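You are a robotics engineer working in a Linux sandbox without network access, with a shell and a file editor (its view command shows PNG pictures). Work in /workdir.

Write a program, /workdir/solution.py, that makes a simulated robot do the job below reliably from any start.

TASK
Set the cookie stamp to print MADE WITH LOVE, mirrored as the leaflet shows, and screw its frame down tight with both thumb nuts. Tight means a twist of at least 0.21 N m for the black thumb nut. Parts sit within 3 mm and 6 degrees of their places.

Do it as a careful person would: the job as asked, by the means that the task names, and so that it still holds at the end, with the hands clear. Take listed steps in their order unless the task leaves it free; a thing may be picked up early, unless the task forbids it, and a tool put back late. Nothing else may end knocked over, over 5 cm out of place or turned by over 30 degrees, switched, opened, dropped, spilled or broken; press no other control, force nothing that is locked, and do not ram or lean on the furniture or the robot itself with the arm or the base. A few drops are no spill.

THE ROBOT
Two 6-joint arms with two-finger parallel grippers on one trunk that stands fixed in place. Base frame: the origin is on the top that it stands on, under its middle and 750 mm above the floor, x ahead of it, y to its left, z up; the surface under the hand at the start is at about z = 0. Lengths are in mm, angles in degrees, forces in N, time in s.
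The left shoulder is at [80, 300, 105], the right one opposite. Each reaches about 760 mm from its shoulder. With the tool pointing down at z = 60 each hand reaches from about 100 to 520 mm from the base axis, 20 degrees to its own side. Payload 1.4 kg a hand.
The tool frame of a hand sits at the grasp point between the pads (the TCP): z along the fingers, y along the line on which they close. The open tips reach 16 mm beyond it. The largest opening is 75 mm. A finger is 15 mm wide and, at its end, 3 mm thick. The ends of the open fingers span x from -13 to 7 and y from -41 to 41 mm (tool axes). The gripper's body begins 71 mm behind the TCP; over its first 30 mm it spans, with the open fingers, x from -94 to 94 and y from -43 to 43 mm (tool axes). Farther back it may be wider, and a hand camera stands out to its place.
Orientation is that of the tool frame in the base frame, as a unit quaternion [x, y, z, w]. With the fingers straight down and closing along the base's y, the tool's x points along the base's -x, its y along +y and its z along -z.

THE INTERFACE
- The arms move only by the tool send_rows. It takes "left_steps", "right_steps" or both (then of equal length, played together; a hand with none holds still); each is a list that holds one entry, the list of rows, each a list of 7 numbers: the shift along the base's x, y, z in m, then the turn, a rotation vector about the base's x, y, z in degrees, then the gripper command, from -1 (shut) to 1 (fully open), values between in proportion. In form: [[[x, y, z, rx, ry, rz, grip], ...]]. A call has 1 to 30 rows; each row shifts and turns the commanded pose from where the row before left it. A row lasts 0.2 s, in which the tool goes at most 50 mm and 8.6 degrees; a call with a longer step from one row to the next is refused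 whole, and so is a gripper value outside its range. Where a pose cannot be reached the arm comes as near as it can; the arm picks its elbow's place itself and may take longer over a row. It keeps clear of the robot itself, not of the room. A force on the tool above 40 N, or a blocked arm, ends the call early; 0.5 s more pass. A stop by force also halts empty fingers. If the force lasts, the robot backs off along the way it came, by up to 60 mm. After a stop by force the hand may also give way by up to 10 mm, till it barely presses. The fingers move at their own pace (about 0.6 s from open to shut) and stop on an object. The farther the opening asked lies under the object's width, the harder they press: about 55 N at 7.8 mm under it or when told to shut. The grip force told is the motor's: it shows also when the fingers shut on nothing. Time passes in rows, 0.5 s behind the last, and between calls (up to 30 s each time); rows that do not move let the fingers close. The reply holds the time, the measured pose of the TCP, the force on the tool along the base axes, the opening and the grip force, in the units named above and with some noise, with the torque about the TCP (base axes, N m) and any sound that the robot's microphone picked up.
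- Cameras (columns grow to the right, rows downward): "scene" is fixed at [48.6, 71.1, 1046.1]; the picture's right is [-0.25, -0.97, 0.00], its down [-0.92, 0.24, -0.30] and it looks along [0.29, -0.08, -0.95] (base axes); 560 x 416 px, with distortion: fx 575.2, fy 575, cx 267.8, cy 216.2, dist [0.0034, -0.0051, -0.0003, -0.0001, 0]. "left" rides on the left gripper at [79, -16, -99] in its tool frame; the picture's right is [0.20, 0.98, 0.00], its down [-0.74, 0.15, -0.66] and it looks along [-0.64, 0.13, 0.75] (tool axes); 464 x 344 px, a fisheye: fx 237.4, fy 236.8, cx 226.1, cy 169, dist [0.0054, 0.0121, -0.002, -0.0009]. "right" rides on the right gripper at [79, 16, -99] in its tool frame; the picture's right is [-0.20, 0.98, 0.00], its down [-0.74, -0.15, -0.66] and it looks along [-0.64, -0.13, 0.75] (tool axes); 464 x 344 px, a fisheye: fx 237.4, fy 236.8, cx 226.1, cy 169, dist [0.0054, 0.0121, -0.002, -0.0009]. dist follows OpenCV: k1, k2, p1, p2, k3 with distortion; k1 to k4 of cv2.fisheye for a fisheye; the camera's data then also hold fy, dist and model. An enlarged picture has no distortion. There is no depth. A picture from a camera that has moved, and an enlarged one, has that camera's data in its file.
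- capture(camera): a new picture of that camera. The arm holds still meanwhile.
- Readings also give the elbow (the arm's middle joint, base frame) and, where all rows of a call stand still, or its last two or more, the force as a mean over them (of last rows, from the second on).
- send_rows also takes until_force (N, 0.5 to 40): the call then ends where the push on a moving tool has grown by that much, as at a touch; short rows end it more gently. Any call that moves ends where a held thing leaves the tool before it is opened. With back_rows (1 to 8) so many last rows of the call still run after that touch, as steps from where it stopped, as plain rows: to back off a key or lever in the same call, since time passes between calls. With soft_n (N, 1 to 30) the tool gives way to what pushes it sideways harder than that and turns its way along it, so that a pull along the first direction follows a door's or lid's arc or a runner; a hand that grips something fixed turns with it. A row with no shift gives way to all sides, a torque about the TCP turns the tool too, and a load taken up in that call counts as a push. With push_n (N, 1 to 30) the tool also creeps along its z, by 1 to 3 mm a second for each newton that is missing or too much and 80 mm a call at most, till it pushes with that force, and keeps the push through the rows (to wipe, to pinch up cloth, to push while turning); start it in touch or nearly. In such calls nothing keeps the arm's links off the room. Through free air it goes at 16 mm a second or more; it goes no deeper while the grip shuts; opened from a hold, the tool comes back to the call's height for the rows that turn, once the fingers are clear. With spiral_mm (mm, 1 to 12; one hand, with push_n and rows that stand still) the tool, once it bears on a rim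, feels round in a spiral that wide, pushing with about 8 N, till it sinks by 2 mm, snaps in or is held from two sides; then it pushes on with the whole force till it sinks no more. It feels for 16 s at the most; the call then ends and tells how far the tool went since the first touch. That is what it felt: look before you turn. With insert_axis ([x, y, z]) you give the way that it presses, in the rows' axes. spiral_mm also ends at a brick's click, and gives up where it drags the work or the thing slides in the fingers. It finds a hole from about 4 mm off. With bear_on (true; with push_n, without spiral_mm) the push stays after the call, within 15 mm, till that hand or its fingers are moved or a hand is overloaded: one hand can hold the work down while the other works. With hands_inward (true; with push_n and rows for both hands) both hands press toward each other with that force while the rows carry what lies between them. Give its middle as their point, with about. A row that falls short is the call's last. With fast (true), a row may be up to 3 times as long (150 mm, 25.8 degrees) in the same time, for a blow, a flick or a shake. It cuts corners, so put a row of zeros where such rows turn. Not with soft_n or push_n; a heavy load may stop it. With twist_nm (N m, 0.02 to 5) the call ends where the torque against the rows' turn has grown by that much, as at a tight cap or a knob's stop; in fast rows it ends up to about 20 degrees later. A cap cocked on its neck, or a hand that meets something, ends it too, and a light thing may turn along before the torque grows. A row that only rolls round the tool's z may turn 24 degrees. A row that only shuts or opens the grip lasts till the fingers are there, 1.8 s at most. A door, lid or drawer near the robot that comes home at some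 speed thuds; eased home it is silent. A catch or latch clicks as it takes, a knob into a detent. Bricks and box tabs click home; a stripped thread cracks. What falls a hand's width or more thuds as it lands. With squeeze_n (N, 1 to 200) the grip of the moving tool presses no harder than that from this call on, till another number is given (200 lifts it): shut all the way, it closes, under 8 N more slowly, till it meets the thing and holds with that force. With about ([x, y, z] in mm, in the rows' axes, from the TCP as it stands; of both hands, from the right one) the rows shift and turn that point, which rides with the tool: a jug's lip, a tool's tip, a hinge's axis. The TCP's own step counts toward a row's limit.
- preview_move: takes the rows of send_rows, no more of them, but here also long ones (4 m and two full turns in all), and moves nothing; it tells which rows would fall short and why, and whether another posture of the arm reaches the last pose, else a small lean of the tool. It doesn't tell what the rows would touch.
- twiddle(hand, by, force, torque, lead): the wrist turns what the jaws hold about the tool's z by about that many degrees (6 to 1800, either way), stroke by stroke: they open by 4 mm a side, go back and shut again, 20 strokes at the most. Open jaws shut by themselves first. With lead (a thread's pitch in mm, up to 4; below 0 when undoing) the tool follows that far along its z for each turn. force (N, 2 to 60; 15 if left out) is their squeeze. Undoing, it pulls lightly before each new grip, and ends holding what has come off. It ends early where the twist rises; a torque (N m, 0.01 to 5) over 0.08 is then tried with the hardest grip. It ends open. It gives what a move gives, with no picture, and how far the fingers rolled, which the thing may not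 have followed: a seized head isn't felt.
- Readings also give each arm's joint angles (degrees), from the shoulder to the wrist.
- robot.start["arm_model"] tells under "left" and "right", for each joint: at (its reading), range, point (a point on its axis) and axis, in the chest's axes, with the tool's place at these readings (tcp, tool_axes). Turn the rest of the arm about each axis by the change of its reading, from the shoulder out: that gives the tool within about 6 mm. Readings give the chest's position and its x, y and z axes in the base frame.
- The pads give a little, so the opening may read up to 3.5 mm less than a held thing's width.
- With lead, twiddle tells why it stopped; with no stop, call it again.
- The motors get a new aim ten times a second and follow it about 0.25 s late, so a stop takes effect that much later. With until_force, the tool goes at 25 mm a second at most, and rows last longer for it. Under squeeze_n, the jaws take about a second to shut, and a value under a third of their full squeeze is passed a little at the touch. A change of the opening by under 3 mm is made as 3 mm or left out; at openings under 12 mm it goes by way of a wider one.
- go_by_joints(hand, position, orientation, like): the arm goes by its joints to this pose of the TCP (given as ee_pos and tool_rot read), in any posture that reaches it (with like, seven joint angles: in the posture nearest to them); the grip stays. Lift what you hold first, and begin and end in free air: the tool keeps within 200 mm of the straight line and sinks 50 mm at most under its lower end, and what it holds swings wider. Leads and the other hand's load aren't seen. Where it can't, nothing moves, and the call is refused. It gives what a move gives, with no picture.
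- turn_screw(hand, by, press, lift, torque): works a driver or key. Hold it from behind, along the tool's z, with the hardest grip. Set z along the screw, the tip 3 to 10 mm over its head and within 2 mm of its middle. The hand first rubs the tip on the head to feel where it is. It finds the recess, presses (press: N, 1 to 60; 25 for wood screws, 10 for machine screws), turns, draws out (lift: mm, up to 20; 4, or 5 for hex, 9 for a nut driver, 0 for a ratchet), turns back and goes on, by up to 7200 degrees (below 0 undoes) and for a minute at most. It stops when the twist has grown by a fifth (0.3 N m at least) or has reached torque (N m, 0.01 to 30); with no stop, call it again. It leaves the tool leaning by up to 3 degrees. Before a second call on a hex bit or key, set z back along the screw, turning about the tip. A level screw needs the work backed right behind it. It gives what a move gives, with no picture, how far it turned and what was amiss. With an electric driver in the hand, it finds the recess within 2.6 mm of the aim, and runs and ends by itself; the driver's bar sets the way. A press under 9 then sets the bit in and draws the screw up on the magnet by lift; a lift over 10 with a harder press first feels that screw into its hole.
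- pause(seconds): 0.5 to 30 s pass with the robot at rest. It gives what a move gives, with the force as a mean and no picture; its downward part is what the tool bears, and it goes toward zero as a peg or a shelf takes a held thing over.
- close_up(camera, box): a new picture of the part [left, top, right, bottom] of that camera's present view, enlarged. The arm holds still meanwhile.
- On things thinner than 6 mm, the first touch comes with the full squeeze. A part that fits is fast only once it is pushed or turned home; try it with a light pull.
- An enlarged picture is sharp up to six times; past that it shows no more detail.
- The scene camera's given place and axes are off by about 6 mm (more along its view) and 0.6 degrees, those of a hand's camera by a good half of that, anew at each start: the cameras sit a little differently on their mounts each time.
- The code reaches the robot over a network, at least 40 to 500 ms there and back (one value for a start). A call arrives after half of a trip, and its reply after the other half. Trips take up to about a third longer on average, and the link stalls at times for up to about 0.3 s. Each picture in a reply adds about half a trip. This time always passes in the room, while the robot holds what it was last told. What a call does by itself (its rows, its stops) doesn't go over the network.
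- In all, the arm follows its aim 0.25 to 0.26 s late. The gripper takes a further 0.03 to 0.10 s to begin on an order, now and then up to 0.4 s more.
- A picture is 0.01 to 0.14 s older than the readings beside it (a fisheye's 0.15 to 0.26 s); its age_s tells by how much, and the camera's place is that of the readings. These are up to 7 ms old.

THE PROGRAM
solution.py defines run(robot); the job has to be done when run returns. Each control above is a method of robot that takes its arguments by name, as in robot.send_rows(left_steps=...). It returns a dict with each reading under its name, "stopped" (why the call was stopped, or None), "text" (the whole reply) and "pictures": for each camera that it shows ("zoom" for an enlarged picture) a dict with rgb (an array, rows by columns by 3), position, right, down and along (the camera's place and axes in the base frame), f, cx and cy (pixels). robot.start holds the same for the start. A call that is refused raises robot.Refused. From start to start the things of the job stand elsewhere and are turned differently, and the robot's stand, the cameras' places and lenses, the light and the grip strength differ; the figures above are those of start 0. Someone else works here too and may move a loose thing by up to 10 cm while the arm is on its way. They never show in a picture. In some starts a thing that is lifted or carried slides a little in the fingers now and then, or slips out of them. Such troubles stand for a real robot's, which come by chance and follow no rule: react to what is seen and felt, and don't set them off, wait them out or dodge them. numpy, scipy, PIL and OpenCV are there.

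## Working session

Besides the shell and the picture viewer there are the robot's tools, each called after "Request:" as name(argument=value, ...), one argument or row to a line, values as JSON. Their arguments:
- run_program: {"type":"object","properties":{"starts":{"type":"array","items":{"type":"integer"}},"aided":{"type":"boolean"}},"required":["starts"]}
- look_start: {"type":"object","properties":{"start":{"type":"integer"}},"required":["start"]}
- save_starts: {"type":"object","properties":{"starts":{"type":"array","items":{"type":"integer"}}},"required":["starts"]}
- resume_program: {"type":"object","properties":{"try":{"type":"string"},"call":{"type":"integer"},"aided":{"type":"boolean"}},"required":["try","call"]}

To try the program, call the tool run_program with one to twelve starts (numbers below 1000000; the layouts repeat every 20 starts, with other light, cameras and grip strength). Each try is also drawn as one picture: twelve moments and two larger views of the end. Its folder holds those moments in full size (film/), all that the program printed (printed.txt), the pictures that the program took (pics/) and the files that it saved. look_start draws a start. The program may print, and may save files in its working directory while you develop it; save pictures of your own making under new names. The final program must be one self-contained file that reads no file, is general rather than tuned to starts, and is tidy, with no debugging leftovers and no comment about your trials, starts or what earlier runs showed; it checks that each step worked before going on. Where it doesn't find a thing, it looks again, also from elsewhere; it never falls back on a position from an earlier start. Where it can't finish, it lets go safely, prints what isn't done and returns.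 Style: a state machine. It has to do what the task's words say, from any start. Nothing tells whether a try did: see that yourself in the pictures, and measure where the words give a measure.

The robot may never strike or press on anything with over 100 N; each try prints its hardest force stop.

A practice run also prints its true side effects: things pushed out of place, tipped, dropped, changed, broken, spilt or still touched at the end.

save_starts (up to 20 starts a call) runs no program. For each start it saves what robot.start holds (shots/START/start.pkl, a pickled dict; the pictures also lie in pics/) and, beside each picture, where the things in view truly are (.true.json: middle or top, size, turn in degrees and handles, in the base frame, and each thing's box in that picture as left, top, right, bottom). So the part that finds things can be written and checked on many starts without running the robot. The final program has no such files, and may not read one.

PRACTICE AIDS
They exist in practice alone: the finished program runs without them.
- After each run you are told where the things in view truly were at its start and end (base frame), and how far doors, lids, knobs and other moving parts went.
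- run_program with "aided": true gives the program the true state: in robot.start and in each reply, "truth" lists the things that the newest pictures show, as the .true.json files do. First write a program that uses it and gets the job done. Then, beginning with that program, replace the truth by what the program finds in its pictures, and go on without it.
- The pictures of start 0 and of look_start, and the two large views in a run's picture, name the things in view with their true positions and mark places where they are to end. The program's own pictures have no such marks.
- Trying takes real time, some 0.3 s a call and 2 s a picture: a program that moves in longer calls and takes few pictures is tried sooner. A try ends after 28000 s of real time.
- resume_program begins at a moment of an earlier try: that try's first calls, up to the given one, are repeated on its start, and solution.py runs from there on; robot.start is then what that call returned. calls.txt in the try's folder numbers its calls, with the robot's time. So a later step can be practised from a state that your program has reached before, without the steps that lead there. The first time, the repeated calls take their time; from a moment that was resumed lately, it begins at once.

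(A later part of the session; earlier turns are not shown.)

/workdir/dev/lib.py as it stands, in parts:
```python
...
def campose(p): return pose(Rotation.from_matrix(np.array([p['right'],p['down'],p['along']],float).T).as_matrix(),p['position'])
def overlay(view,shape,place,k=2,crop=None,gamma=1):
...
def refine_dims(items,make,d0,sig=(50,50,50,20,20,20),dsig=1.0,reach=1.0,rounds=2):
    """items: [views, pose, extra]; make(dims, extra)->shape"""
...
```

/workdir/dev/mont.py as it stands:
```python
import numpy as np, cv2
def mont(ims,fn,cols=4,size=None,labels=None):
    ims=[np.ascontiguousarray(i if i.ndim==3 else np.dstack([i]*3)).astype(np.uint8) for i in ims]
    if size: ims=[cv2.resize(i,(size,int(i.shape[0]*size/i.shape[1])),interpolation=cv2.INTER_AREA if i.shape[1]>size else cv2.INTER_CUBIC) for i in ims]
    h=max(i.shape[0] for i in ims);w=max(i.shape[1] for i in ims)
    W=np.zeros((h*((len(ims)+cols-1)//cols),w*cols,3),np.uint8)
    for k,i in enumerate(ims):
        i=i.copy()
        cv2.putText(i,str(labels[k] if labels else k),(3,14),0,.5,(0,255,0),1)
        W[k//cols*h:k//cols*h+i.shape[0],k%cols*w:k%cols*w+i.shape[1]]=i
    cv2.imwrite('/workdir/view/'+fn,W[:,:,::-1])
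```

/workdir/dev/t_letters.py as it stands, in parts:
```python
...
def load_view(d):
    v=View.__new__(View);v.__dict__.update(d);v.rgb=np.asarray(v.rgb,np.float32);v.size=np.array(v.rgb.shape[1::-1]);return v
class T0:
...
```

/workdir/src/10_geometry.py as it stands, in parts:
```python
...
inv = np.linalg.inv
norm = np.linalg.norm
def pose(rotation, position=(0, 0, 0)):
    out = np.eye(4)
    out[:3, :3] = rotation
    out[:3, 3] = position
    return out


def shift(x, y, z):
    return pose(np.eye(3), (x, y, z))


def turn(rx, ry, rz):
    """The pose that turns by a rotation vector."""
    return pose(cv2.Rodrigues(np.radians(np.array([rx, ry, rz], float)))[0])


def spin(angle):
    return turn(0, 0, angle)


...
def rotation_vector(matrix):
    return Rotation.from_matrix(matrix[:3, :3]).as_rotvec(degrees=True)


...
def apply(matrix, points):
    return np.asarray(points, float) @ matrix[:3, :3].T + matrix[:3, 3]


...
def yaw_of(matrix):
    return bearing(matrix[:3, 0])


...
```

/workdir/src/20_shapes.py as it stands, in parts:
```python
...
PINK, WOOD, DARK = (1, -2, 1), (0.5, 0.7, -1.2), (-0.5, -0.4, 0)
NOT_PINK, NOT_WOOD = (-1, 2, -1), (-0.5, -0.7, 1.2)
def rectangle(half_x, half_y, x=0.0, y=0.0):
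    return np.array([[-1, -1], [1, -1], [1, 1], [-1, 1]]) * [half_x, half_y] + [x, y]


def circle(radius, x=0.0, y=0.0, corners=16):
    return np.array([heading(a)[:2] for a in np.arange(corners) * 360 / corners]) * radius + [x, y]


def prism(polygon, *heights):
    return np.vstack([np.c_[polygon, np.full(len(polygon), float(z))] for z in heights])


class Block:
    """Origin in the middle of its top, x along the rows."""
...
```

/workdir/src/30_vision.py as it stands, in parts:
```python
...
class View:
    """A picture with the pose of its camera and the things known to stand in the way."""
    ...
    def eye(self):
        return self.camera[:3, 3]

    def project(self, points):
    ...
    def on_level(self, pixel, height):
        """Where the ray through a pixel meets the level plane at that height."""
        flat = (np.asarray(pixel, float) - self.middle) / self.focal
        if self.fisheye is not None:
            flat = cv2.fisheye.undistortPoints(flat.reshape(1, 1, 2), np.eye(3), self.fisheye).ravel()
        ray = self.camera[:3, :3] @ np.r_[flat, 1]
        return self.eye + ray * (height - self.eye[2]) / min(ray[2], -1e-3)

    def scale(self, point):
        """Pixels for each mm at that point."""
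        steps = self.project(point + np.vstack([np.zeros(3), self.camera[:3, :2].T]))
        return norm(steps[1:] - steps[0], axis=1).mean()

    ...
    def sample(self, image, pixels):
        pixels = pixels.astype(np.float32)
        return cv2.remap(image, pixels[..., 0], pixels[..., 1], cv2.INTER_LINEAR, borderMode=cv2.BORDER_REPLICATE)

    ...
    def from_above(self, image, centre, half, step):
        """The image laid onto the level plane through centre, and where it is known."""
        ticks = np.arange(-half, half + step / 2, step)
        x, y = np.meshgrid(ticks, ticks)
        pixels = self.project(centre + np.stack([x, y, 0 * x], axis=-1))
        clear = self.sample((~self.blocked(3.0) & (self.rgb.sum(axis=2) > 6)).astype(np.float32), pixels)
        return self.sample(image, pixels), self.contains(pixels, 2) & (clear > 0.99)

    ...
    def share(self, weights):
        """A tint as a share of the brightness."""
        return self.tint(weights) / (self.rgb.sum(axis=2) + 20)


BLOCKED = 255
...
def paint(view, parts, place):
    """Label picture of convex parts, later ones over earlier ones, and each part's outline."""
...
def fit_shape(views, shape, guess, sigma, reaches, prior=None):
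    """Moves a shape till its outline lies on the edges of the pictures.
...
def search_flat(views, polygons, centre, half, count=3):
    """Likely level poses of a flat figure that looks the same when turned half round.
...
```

View /workdir/view/a.png

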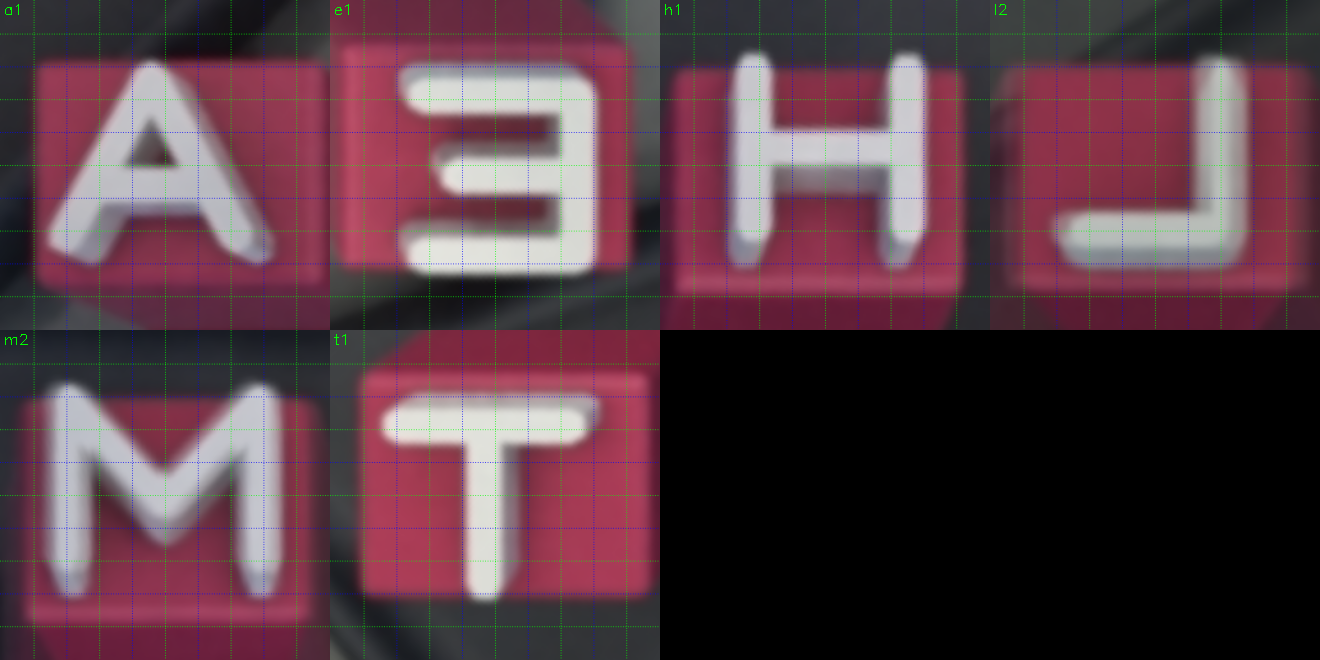

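```bash
cd /workdir && cat > dev/t_letters2.py <<'EOF'
from t_letters import *
acc=[]
for st in (0,6,8):
    d=pickle.load(open(f'/workdir/runs/007_start{st}/x1.pkl','rb'))
    V=[load_view(t) for t in d['tiles']]
    for v in V:
        m=(v.share(PINK)>.22).astype(np.uint8);m=cv2.morphologyEx(m,cv2.MORPH_CLOSE,np.ones((9,9),np.uint8))
        n,lab,stt,cen=cv2.connectedComponentsWithStats(m)
        for i in range(1,n):
            x,y,w,h,a=stt[i]
            if a<2500 or x<3 or y<3 or x+w>460 or y+h>460: continue
            p=v.on_level([x+w/2,y+h/2],13);e=v.eye-p
            if e[2]/norm(e)<.68: continue
            f=max((fit_shape([v],T0(),shift(p[0],p[1],2)@spin(a),[6,6,4,.5,.5,20],(4,2.5,1.5,.8,.5,.4)) for a in range(0,180,20)),key=lambda f:f.support)
            if f.support<.85: continue
            t=np.arange(-10,10.01,.1);x,y=np.meshgrid(t,-t);px=v.project(apply(f.pose,np.stack([x,y,0*x+24],-1)))
            acc.append((v.sample(v.rgb,px),v,f.pose,st))
pickle.dump(acc,open('/workdir/data/letters.pkl','wb'))
mont([a[0].clip(0,255) for a in acc],'a.png',cols=10,size=130);print(len(acc))
EOF
cd dev && python t_letters2.py
```

```text
62
```

View /workdir/view/a.png

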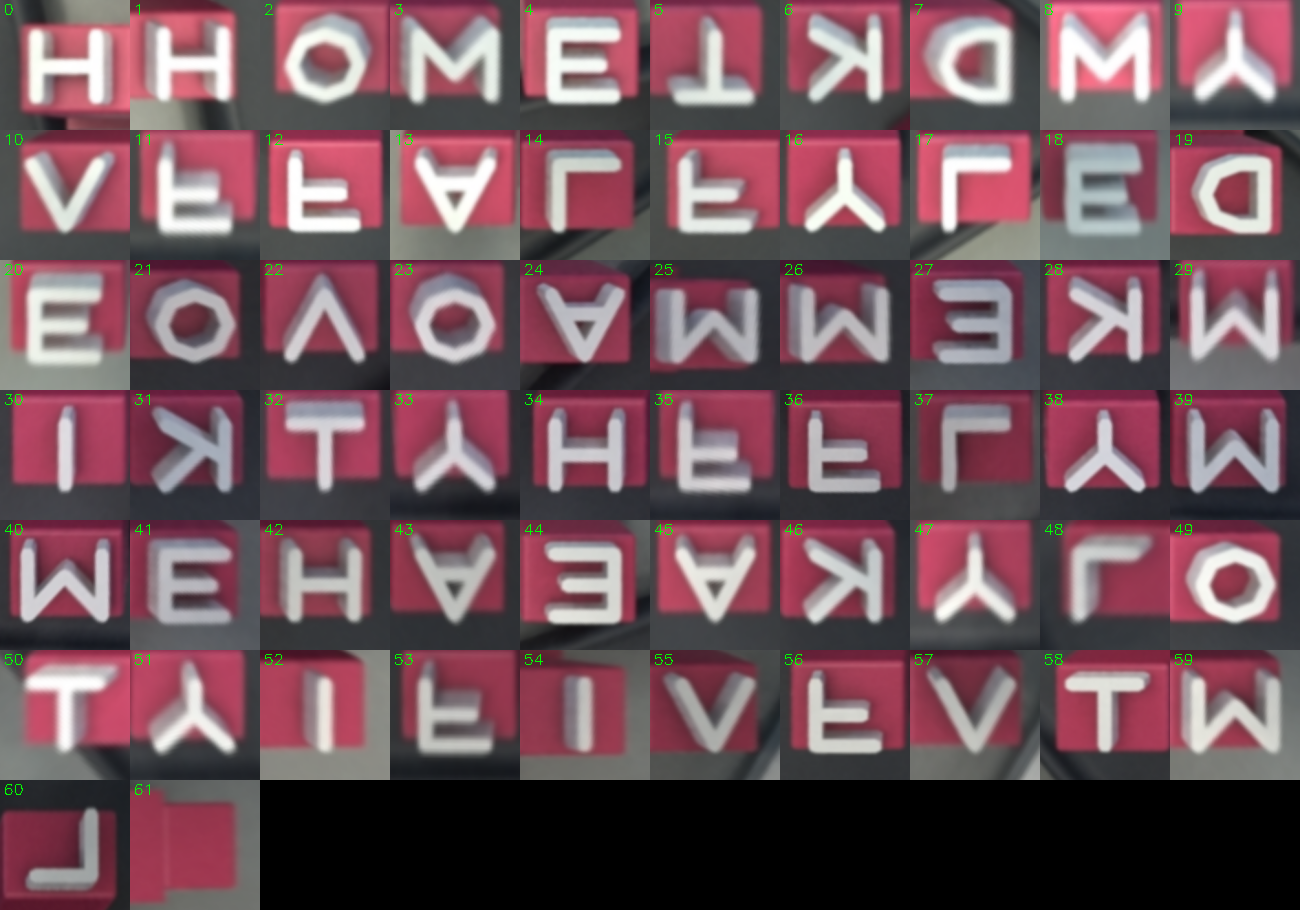

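```bash
cd /workdir && cat >> src/20_shapes.py <<'EOF'


class Tile:
    """Origin in the middle of its sole, x along the row, y toward the top of its letter."""

    FOOT_TOP, HEAD_TOP, HEIGHT = 9.0, 21.0, 24.0
    FOOT = np.vstack([prism(rectangle(7.5, 7.5), 0), prism(rectangle(9, 9), 2, FOOT_TOP)])
    HEAD = prism(rectangle(8.85, 6.85), FOOT_TOP, HEAD_TOP)
    FACE = prism(rectangle(6.8, 6.0), HEAD_TOP, HEIGHT)  # the room that any letter takes
    # The mirrored letters as seen from above: lines through x, y, x, y and so on.
    STROKES = {
        "A": [(-5.2, -4.9, 0, 4.9, 5.2, -4.9), (-3.3, -1.4, 3.3, -1.4)],
        "D": [(4.7, 4.9, -0.5, 4.9, -3.7, 3.3, -5.2, 0, -3.7, -3.3, -0.5, -4.9, 4.7, -4.9, 4.7, 4.9)],
        "E": [(-4.7, 4.9, 4.7, 4.9, 4.7, -4.9, -4.7, -4.9), (4.7, 0, -2.4, 0)],
        "F": [(-4.4, 4.9, 4.4, 4.9, 4.4, -4.9), (4.4, 0, -2.3, 0)],
        "H": [(-4.7, 4.9, -4.7, -4.9), (4.7, 4.9, 4.7, -4.9), (-4.7, 0, 4.7, 0)],
        "I": [(0, 4.9, 0, -4.9)],
        "K": [(4.7, 4.9, 4.7, -4.9), (4.7, -0.5, -4.5, 4.9), (1.5, 1, -4.5, -4.9)],
        "L": [(4.2, 4.9, 4.2, -4.9, -4.2, -4.9)],
        "M": [(-5.7, -4.9, -5.7, 4.9, 0, -1, 5.7, 4.9, 5.7, -4.9)],
        "O": [(5.2, 0, 3.7, 3.5, 0, 4.9, -3.7, 3.5, -5.2, 0, -3.7, -3.5, 0, -4.9, 3.7, -3.5, 5.2, 0)],
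        "T": [(-5.2, 4.9, 5.2, 4.9), (0, 4.9, 0, -4.9)],
        "V": [(-5.2, 4.9, 0, -4.9, 5.2, 4.9)],
        "Y": [(-5, 4.9, 0, 0, 5, 4.9), (0, 0, 0, -4.9)],
    }
    edges = {(1, 0): PINK, (2, 0): PINK, (3, 0): PINK, (4, 0): PINK, (2, 1): None, (4, 3): None,
             (5, 4): NOT_PINK, (6, 4): NOT_PINK}
    spacing = 0.7

    def __init__(self, letter=None):
        lines = [np.reshape(line, (-1, 2)) for line in self.STROKES.get(letter, [])]
        strokes = [np.vstack([circle(1.1, *a, 8), circle(1.1, *b, 8)]) for line in lines for a, b in zip(line, line[1:])]
        self.sides = [(prism(stroke, self.HEAD_TOP, self.HEIGHT), 5) for stroke in strokes] or [(self.FACE, BLOCKED)]
        self.tops = [(prism(stroke, self.HEIGHT), 6) for stroke in strokes]

    def parts(self, eye):
        foot = [(self.FOOT, 1)] + [(self.FOOT[-4:], 2)] * int(eye[2] > self.FOOT_TOP)
        head = [(self.HEAD, 3)] + [(self.HEAD[-4:], 4)] * int(eye[2] > self.HEAD_TOP)
        if eye[2] > self.HEIGHT:
            return foot + head + self.sides + self.tops
        return self.sides + (foot + head if eye[2] > self.FOOT_TOP else head + foot)
EOF
cat > dev/t_letters3.py <<'EOF'
from t_letters import *
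acc=pickle.load(open('/workdir/data/letters.pkl','rb'))[:61]
def mismatch(v,shape,P):
    lab,_=paint(v,shape.parts(apply(inv(P),v.eye)),P)
    p=np.clip((v.share(PINK)-.08)/.25,0,1);k=lab>0
    return np.abs(p-((lab>0)&(lab<5)))[k].sum()/v.scale(P[:3,3])**2
items=[]
for im,v,P,st in acc:
    sc=sorted((mismatch(v,Tile(l),P@spin(a)),l,a) for l in Tile.STROKES for a in (0,180))
    s,l,a=sc[0];f=fit_shape([v],Tile(l),P@spin(a),[5,5,5,1,1,5],(1,.6,.4))
    nxt=[x for x in sc if not(x[1]==l and (l in 'HIO' or x[2]==a))][0]
    print(l,a,round(s),nxt[1],round(nxt[0]),round(f.support,2),end=' | ')
    items.append([[v],f.pose,l])
pickle.dump(items,open('/workdir/data/letters2.pkl','wb'))
class TD(Tile):
    def __init__(s,d,letter,strokes=None):
        fx,fh,ch,cz,hx,hy,ht,H,r=d[:9]
        s.FOOT_TOP,s.HEAD_TOP,s.HEIGHT=fh,ht,H
        s.FOOT=np.vstack([prism(rectangle(fx-ch,fx-ch),0),prism(rectangle(fx,fx),cz,fh)]);s.HEAD=prism(rectangle(hx,hy),fh,ht)
        lines=[np.reshape(line,(-1,2)) for line in (strokes or s.STROKES[letter])]
        st=[np.vstack([circle(r,*a,8),circle(r,*b,8)]) for line in lines for a,b in zip(line,line[1:])]
        s.sides=[(prism(x,ht,H),5) for x in st];s.tops=[(prism(x,H),6) for x in st]
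d0=np.array([9,9,1.5,2,8.85,6.85,21,24,1.1])
print()
d=refine_dims(items,TD,d0,sig=(5,5,5,1,1,5),dsig=np.r_[.001,[1]*8],reach=.7,rounds=3)
for L in Tile.STROKES:
    its=[i for i in items if i[2]==L];S=Tile.STROKES[L];flat=np.concatenate(S)
    keys=sorted({(k%2,abs(x)) for k,x in enumerate(flat) if x!=0})
    def mk(dd,e): 
        m=dict(zip(keys,dd));return TD(d,L,[[np.sign(x)*m.get((k%2,abs(x)),0) for k,x in enumerate(line)] for line in S])
    print(L,keys)
    import io,contextlib
    with contextlib.redirect_stdout(io.StringIO()): dd=refine_dims(its,mk,[k[1] for k in keys],sig=(5,5,5,1,1,5),dsig=.5,reach=.7,rounds=3)
    print('   ',dd)
EOF
cd dev && time python t_letters3.py
```

```text
H 0 117 M 138 0.96 | H 0 110 M 126 0.99 | O 0 45 D 52 0.96 | M 0 40 M 50 0.95 | E 180 63 E 90 0.96 | T 180 28 Y 41 0.99 | K 0 28 E 48 0.99 | D 0 37 O 50 0.89 | M 0 44 M 65 0.99 | Y 180 27 T 36 0.93 | V 0 40 A 43 0.99 | F 180 32 K 53 0.92 | F 180 31 K 73 0.97 | A 180 75 V 88 0.95 | L 180 36 D 92 0.99 | F 180 36 K 63 0.98 | Y 180 19 T 41 0.97 | L 180 33 D 71 0.95 | E 180 58 E 75 0.96 | D 0 47 O 67 0.82 | E 180 56 E 75 0.96 | O 0 32 D 47 0.99 | V 180 21 A 28 0.95 | O 0 31 D 42 0.99 | A 180 41 V 49 0.98 | M 180 27 M 38 0.98 | M 180 29 M 45 0.98 | E 0 49 F 73 0.99 | K 0 23 H 55 0.98 | M 180 28 H 58 1.0 | I 0 16 T 44 0.99 | K 0 25 E 54 0.94 | T 0 24 Y 40 0.96 | Y 180 21 T 28 0.95 | H 0 24 K 59 0.97 | F 180 19 K 41 0.94 | F 180 19 K 67 0.97 | L 180 31 D 68 0.96 | Y 180 18 T 44 0.97 | M 180 25 M 68 0.96 | M 180 27 M 78 0.97 | E 180 69 K 88 0.94 | H 0 35 K 61 0.98 | A 180 25 V 35 0.96 | E 0 82 F 114 0.99 | A 180 26 V 37 0.99 | K 0 29 H 63 0.96 | Y 180 22 T 31 0.94 | L 180 29 D 68 0.99 | O 0 28 D 44 0.98 | T 0 32 Y 46 0.99 | Y 180 22 T 27 0.94 | I 0 70 T 88 0.98 | F 180 26 K 44 0.94 | I 0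 51 T 72 1.0 | V 0 73 A 76 0.95 | F 180 33 K 74 0.93 | V 0 81 A 86 0.92 | T 0 24 Y 55 0.99 | M 180 78 M 101 0.94 | L 0 21 D 85 0.99 | 
0 [ 9.    9.17  1.6   2.09  8.87  6.86 21.13 24.26  1.05] mad 0.064
1 [ 9.    9.16  1.58  2.06  8.87  6.86 21.12 24.32  1.02] mad 0.06
2 [ 9.    9.16  1.6   2.07  8.88  6.87 21.12 24.37  1.  ] mad 0.06
A [(0, np.float64(3.3)), (0, np.float64(5.2)), (1, np.float64(1.4)), (1, np.float64(4.9))]
    [3.5  5.27 1.6  4.69]
D [(0, np.float64(0.5)), (0, np.float64(3.7)), (0, np.float64(4.7)), (0, np.float64(5.2)), (1, np.float64(3.3)), (1, np.float64(4.9))]
    [0.   3.14 4.69 4.42 3.27 4.77]
E [(0, np.float64(2.4)), (0, np.float64(4.7)), (1, np.float64(4.9))]
    [2.64 4.67 4.77]
F [(0, np.float64(2.3)), (0, np.float64(4.4)), (1, np.float64(4.9))]
    [2.57 4.67 4.9 ]
H [(0, np.float64(4.7)), (1, np.float64(4.9))]
    [4.63 4.72]
I [(1, np.float64(4.9))]
    [4.69]
K [(0, np.float64(1.5)), (0, np.float64(4.5)), (0, np.float64(4.7)), (1, np.float64(0.5)), (1, np.float64(1.0)), (1, np.float64(4.9))]
    [1.54 4.53 4.77 0.68 1.04 4.66]
L [(0, np.float64(4.2)), (1, np.float64(4.9))]
    [4.13 4.62]
M [(0, np.float64(5.7)), (1, np.float64(1.0)), (1, np.float64(4.9))]
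    [5.79 1.33 4.65]
O [(0, np.float64(3.7)), (0, np.float64(5.2)), (1, np.float64(3.5)), (1, np.float64(4.9))]
    [3.65 5.2  3.35 4.7 ]
T [(0, np.float64(5.2)), (1, np.float64(4.9))]
    [5.1  4.73]
V [(0, np.float64(5.2)), (1, np.float64(4.9))]
    [5.11 4.68]
Y [(0, np.float64(5.0)), (1, np.float64(4.9))]
    [5.17 4.82]
real	0m28.634s
user	0m25.265s
sys	0m3.009s
```

```bash
cd /workdir && python - <<'EOF'
import re
s=open('src/20_shapes.py').read()
a=s.index('    STROKES = {');b=s.index('    edges = {(1, 0): PINK')
s=s[:a]+'''    STROKES = {
        "A": [(-5.2, -4.7, 0, 4.7, 5.2, -4.7), (-3.5, -1.6, 3.5, -1.6)],
        "D": [(4.7, 4.7, 0, 4.7, -3.2, 3.3, -4.5, 0, -3.2, -3.3, 0, -4.7, 4.7, -4.7, 4.7, 4.7)],
        "E": [(-4.7, 4.7, 4.7, 4.7, 4.7, -4.7, -4.7, -4.7), (4.7, 0, -2.6, 0)],
        "F": [(-4.7, 4.7, 4.7, 4.7, 4.7, -4.7), (4.7, 0, -2.6, 0)],
        "H": [(-4.7, 4.7, -4.7, -4.7), (4.7, 4.7, 4.7, -4.7), (-4.7, 0, 4.7, 0)],
        "I": [(0, 4.7, 0, -4.7)],
        "K": [(4.7, 4.7, 4.7, -4.7), (4.7, -0.7, -4.6, 4.7), (1.5, 1, -4.6, -4.7)],
        "L": [(4.2, 4.7, 4.2, -4.7, -4.2, -4.7)],
        "M": [(-5.8, -4.7, -5.8, 4.7, 0, -1.3, 5.8, 4.7, 5.8, -4.7)],
        "O": [(5.2, 0, 3.7, 3.3, 0, 4.7, -3.7, 3.3, -5.2, 0, -3.7, -3.3, 0, -4.7, 3.7, -3.3, 5.2, 0)],
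        "T": [(-5.2, 4.7, 5.2, 4.7), (0, 4.7, 0, -4.7)],
        "V": [(-5.2, 4.7, 0, -4.7, 5.2, 4.7)],
        "Y": [(-5.2, 4.7, 0, 0, 5.2, 4.7), (0, 0, 0, -4.7)],
    }
'''+s[b:]
s=s.replace("FOOT_TOP, HEAD_TOP, HEIGHT = 9.0, 21.0, 24.0","FOOT_TOP, HEAD_TOP, HEIGHT = 9.1, 21.1, 24.2").replace("circle(1.1, *a, 8), circle(1.1, *b, 8)","circle(1.05, *a, 8), circle(1.05, *b, 8)").replace("rectangle(6.8, 6.0)","rectangle(6.8, 5.8)")
open('src/20_shapes.py','w').write(s)
EOF
cd dev && python - <<'EOF'
from lib import *
ims=[]
for k in range(20):
    s=pickle.load(open(f'/workdir/shots/{k}/start.pkl','rb'));p=s['pictures']['scene']
    v=View(p,campose(p));im,ok=v.from_above(v.rgb,np.array([350,0,0.]),620,3.5)
    im=(im*ok[...,None]).transpose(1,0,2)[::-1,::-1][60:270];ims.append(im)
mont(ims,'a.png',cols=4)
EOF
```

```text
(no output)
```

View /workdir/view/a.png

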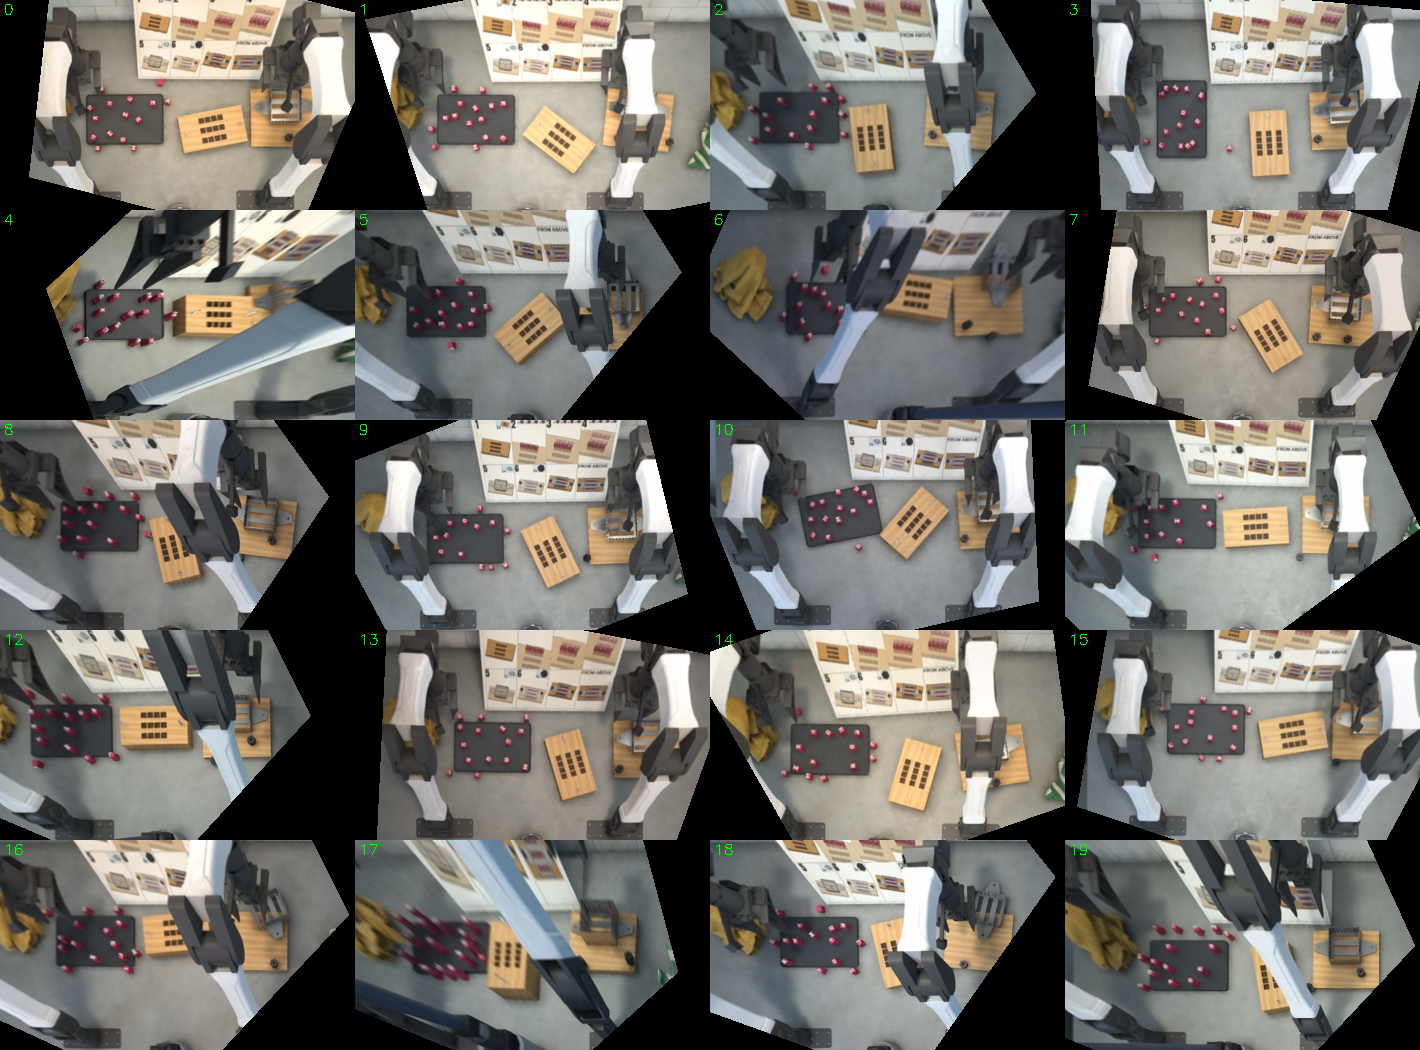

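```bash
cd /workdir && cat > dev/t_l4.py <<'EOF'
from t_letters import *
items=pickle.load(open('/workdir/data/letters2.pkl','rb'))
TILES={l:Tile(l) for l in Tile.STROKES}
def read_letter(view,place,side=.6):
    zone=paint(view,[(Tile.FACE,1)],place)[0]>0
    out=[]
    for l,s in TILES.items():
        for a in (0,180):
            if a and l in 'HIO': continue
            P=place@spin(a);lab=paint(view,s.parts(apply(inv(P),view.eye)),P)[0];k=zone&(lab>0)
            lev=cv2.GaussianBlur(np.array([0,0,0,0,0,side,1],np.float32)[lab],(0,0),1.2)
            out.append((np.corrcoef(lev[k],view.rgb[...,1][k])[0,1],l,a))
    return sorted(out,reverse=True)
for side in (.45,.6,.75):
    R=[];t=time.time()
    for (v,),P,l in items:
        f=fit_shape([v],Tile(),P,[5,5,5,1,1,5],(1,.6,.4))
        o=read_letter(v,f.pose,side);R.append((o[0][0],o[0][0]-o[1][0],o[0][1:]==(l,0),f.support))
    R=np.array(R);print(side,R.min(0),np.median(R,0),np.sort(R[:,1])[:6],(time.time()-t)/len(R))
ims=[]
for st in (0,6):
    d=pickle.load(open(f'/workdir/runs/007_start{st}/x1.pkl','rb'))
    ims+=[o['rgb'] for o in d['over']]
mont(ims,'a.png',cols=3)
EOF
cd dev && python t_l4.py
```

```text
0.45 [0.91 0.08 1.   0.89] [0.96 0.25 1.   0.99] [0.08 0.08 0.09 0.1  0.1  0.1 ] 0.05813914830567407
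0.6 [0.88 0.06 1.   0.89] [0.95 0.25 1.   0.99] [0.06 0.07 0.08 0.08 0.09 0.1 ] 0.056013810830038105
0.75 [0.82 0.04 1.   0.89] [0.92 0.23 1.   0.99] [0.04 0.07 0.07 0.07 0.08 0.09] 0.05644607934795442
```

View /workdir/view/a.png

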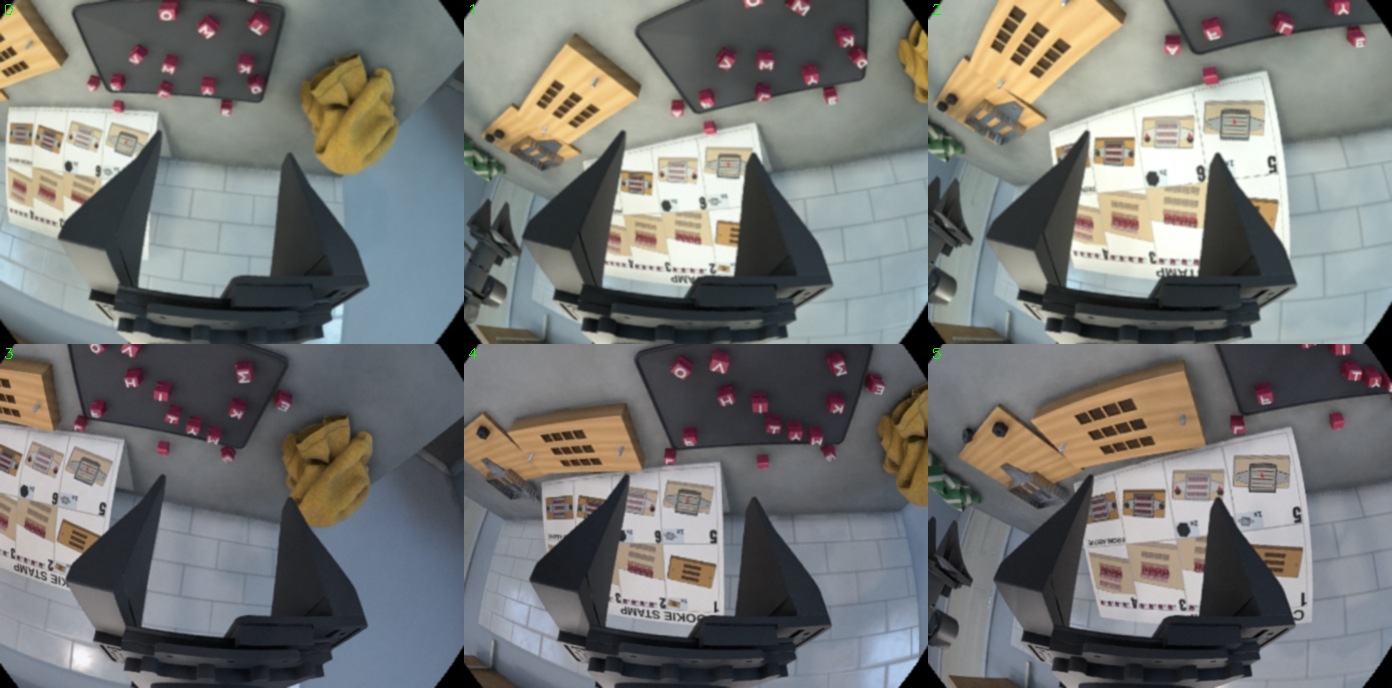

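```bash
cd /workdir && cat > dev/t_furn.py <<'EOF'
from t_letters import *
class Slab:
    spacing=3.
    def __init__(s,d,kind):
        s.edges={(1,0):{'tray':DARK,'board':WOOD}[kind]}
        o=np.vstack([circle(d[3],x,y) for x,y in rectangle(d[0]-d[3],d[1]-d[3])]);s.p=prism(o,0,d[2])
    def parts(s,eye): return [(s.p,1)]
class Leaf:
    spacing=4.;edges={(1,0):None}
    def __init__(s,d): s.p=np.array([[0,y,z] for y in(-d[0],d[0]) for z in(0,d[1])],float)
    def parts(s,eye): return [(s.p,1)]
tr=[];bo=[];le=[];ims=[]
for st in (0,6,8):
    d=pickle.load(open(f'/workdir/runs/007_start{st}/x1.pkl','rb'))
    O=[load_view(t) for t in d['over']];Z=[load_view(t) for t in d['tiles']]
    for v in O+Z: v.blockers.append(apply(d['block'],prism(Block.OUTLINE,-28,0)))
    g=search_flat(O+Z,[rectangle(135,87)],np.array([350,230,6.]),330,1)[0];g[2,3]=0
    f=fit_shape(O+Z,Slab([135,87,8,10],'tray'),g,[20,20,.3,.1,.1,5],(8,5,3,2));print('tray',f.pose[:3,3],yaw_of(f.pose),f.support);tr.append([O+Z,f.pose,'tray'])
    g=search_flat(O,[rectangle(115,100)],np.array([350,-350,10.]),280,1)[0];g[2,3]=0
    f=fit_shape(O,Slab([115,100,10,1],'board'),g,[20,20,.3,.1,.1,5],(10,8,5,3));print('board',f.pose[:3,3],yaw_of(f.pose),f.support);bo.append([O,f.pose,'board'])
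    L=Leaf([211,304]);best=max((fit_shape(O,L,shift(x,y,0)@turn(0,31,0),[20,20,5,3,3,3],(15,10,6,4,3)) for x in(480,505,530) for y in(-120,-80,-40,0,40)),key=lambda f:f.support)
    print('leaf',best.pose[:3,3],rotation_vector(best.pose),best.support);le.append([O,best.pose,0])
    ims+=[overlay(O[1],L,best.pose,1),overlay(Z[6],Slab([135,87,8,10],'tray'),tr[-1][1],1),overlay(O[2],Slab([115,100,10,1],'board'),bo[-1][1],1)]
refine_dims(tr,Slab,[135,87,8,10],sig=(20,20,.3,.1,.1,5),dsig=5,reach=3,rounds=4)
refine_dims(bo,Slab,[115,100,10,1],sig=(20,20,.3,.1,.1,5),dsig=np.array([5,5,.1,.1]),reach=4,rounds=3)
refine_dims(le,lambda d,e:Leaf(d),[211,304],sig=(20,20,1,3,3,3),dsig=8,reach=6,rounds=3)
print([rotation_vector(l[1]) for l in le])
mont(ims[:6],'a.png',cols=3,size=400)
EOF
cd dev && python t_furn.py
```

```text
tray [350.07 186.62  -0.37] -88.90129287838153 0.36268526591107236
board [ 352.86 -353.72   -0.01] -90.56854951572208 0.598825831702544
leaf [486.65 -72.52   6.54] [ 1.31 35.02 -0.09] 0.7310344827586207
tray [395.26 239.78  -1.07] -89.81592415552869 0.6293877551020408
board [ 404.71 -302.33   -0.25] -87.37890961111833 0.5288220551378446
leaf [528.34 -35.66  -0.87] [ 0.   30.12  0.41] 0.8563829787234043
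tray [380.74 297.43  -0.44] -87.26211768145075 0.49609035621198955
board [ 405.77 -280.16   -0.23] -93.43527177371242 0.7440347071583514
leaf [531.33   4.8   -3.3 ] [-0.59 30.52  2.64] 0.9512195121951219
0 [134.98  87.14   7.92  10.1 ] mad 0.832
1 [134.99  87.26   7.84  10.26] mad 0.801
2 [135.03  87.37   7.72  10.42] mad 0.765
3 [135.08  87.46   7.59  10.57] mad 0.741
numpy/_core/fromnumeric.py:3860: RuntimeWarning: Mean of empty slice.
  return _methods._mean(a, axis=axis, dtype=dtype,
numpy/_core/_methods.py:136: RuntimeWarning: invalid value encountered in divide
  ret = um.true_divide(
Traceback (most recent call last):
  File "/workdir/dev/t_furn.py", line 25, in <module>
    refine_dims(bo,Slab,[115,100,10,1],sig=(20,20,.3,.1,.1,5),dsig=np.array([5,5,.1,.1]),reach=4,rounds=3)
    ~~~~~~~~~~~^^^^^^^^^^^^^^^^^^^^^^^^^^^^^^^^^^^^^^^^^^^^^^^^^^^^^^^^^^^^^^^^^^^^^^^^^^^^^^^^^^^^^^^^^^^
  File "/workdir/dev/lib.py", line 33, in refine_dims
    M=[[measured(v,make(d,getattr(v,'extra',e)),T,reach) for v in vs] for vs,T,e in items]
        ~~~~~~~~^^^^^^^^^^^^^^^^^^^^^^^^^^^^^^^^^^^^^^^^
  File "/workdir/dev/lib.py", line 20, in measured
    o,c=find_edges(view,uv,n,kind,shape.edges,max(2,reach*sc));k=c>.5
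        ~~~~~~~~~~^^^^^^^^^^^^^^^^^^^^^^^^^^^^^^^^^^^^^^^^^^^^
  File "/workdir/src/30_vision.py", line 133, in find_edges
    colours = sum(view.sample(view.rgb, across + k * sideways) for k in (-1.5, 0, 1.5)) / 3
              ~~~^^^^^^^^^^^^^^^^^^^^^^^^^^^^^^^^^^^^^^^^^^^^^^^^^^^^^^^^^^^^^^^^^^^^^^
  File "/workdir/src/30_vision.py", line 133, in <genexpr>
    colours = sum(view.sample(view.rgb, across + k * sideways) for k in (-1.5, 0, 1.5)) / 3
                  ~~~~~~~~~~~^^^^^^^^^^^^^^^^^^^^^^^^^^^^^^^^^
  File "/workdir/src/30_vision.py", line 49, in sample
    return cv2.remap(image, pixels[..., 0], pixels[..., 1], cv2.INTER_LINEAR, borderMode=cv2.BORDER_REPLICATE)
           ~~~~~~~~~^^^^^^^^^^^^^^^^^^^^^^^^^^^^^^^^^^^^^^^^^^^^^^^^^^^^^^^^^^^^^^^^^^^^^^^^^^^^^^^^^^^^^^^^^^
cv2.error: OpenCV(4.12.0) /io/opencv/modules/imgproc/src/imgwarp.cpp:1703: error: (-215:Assertion failed) !_map1.empty() in function 'remap'
```

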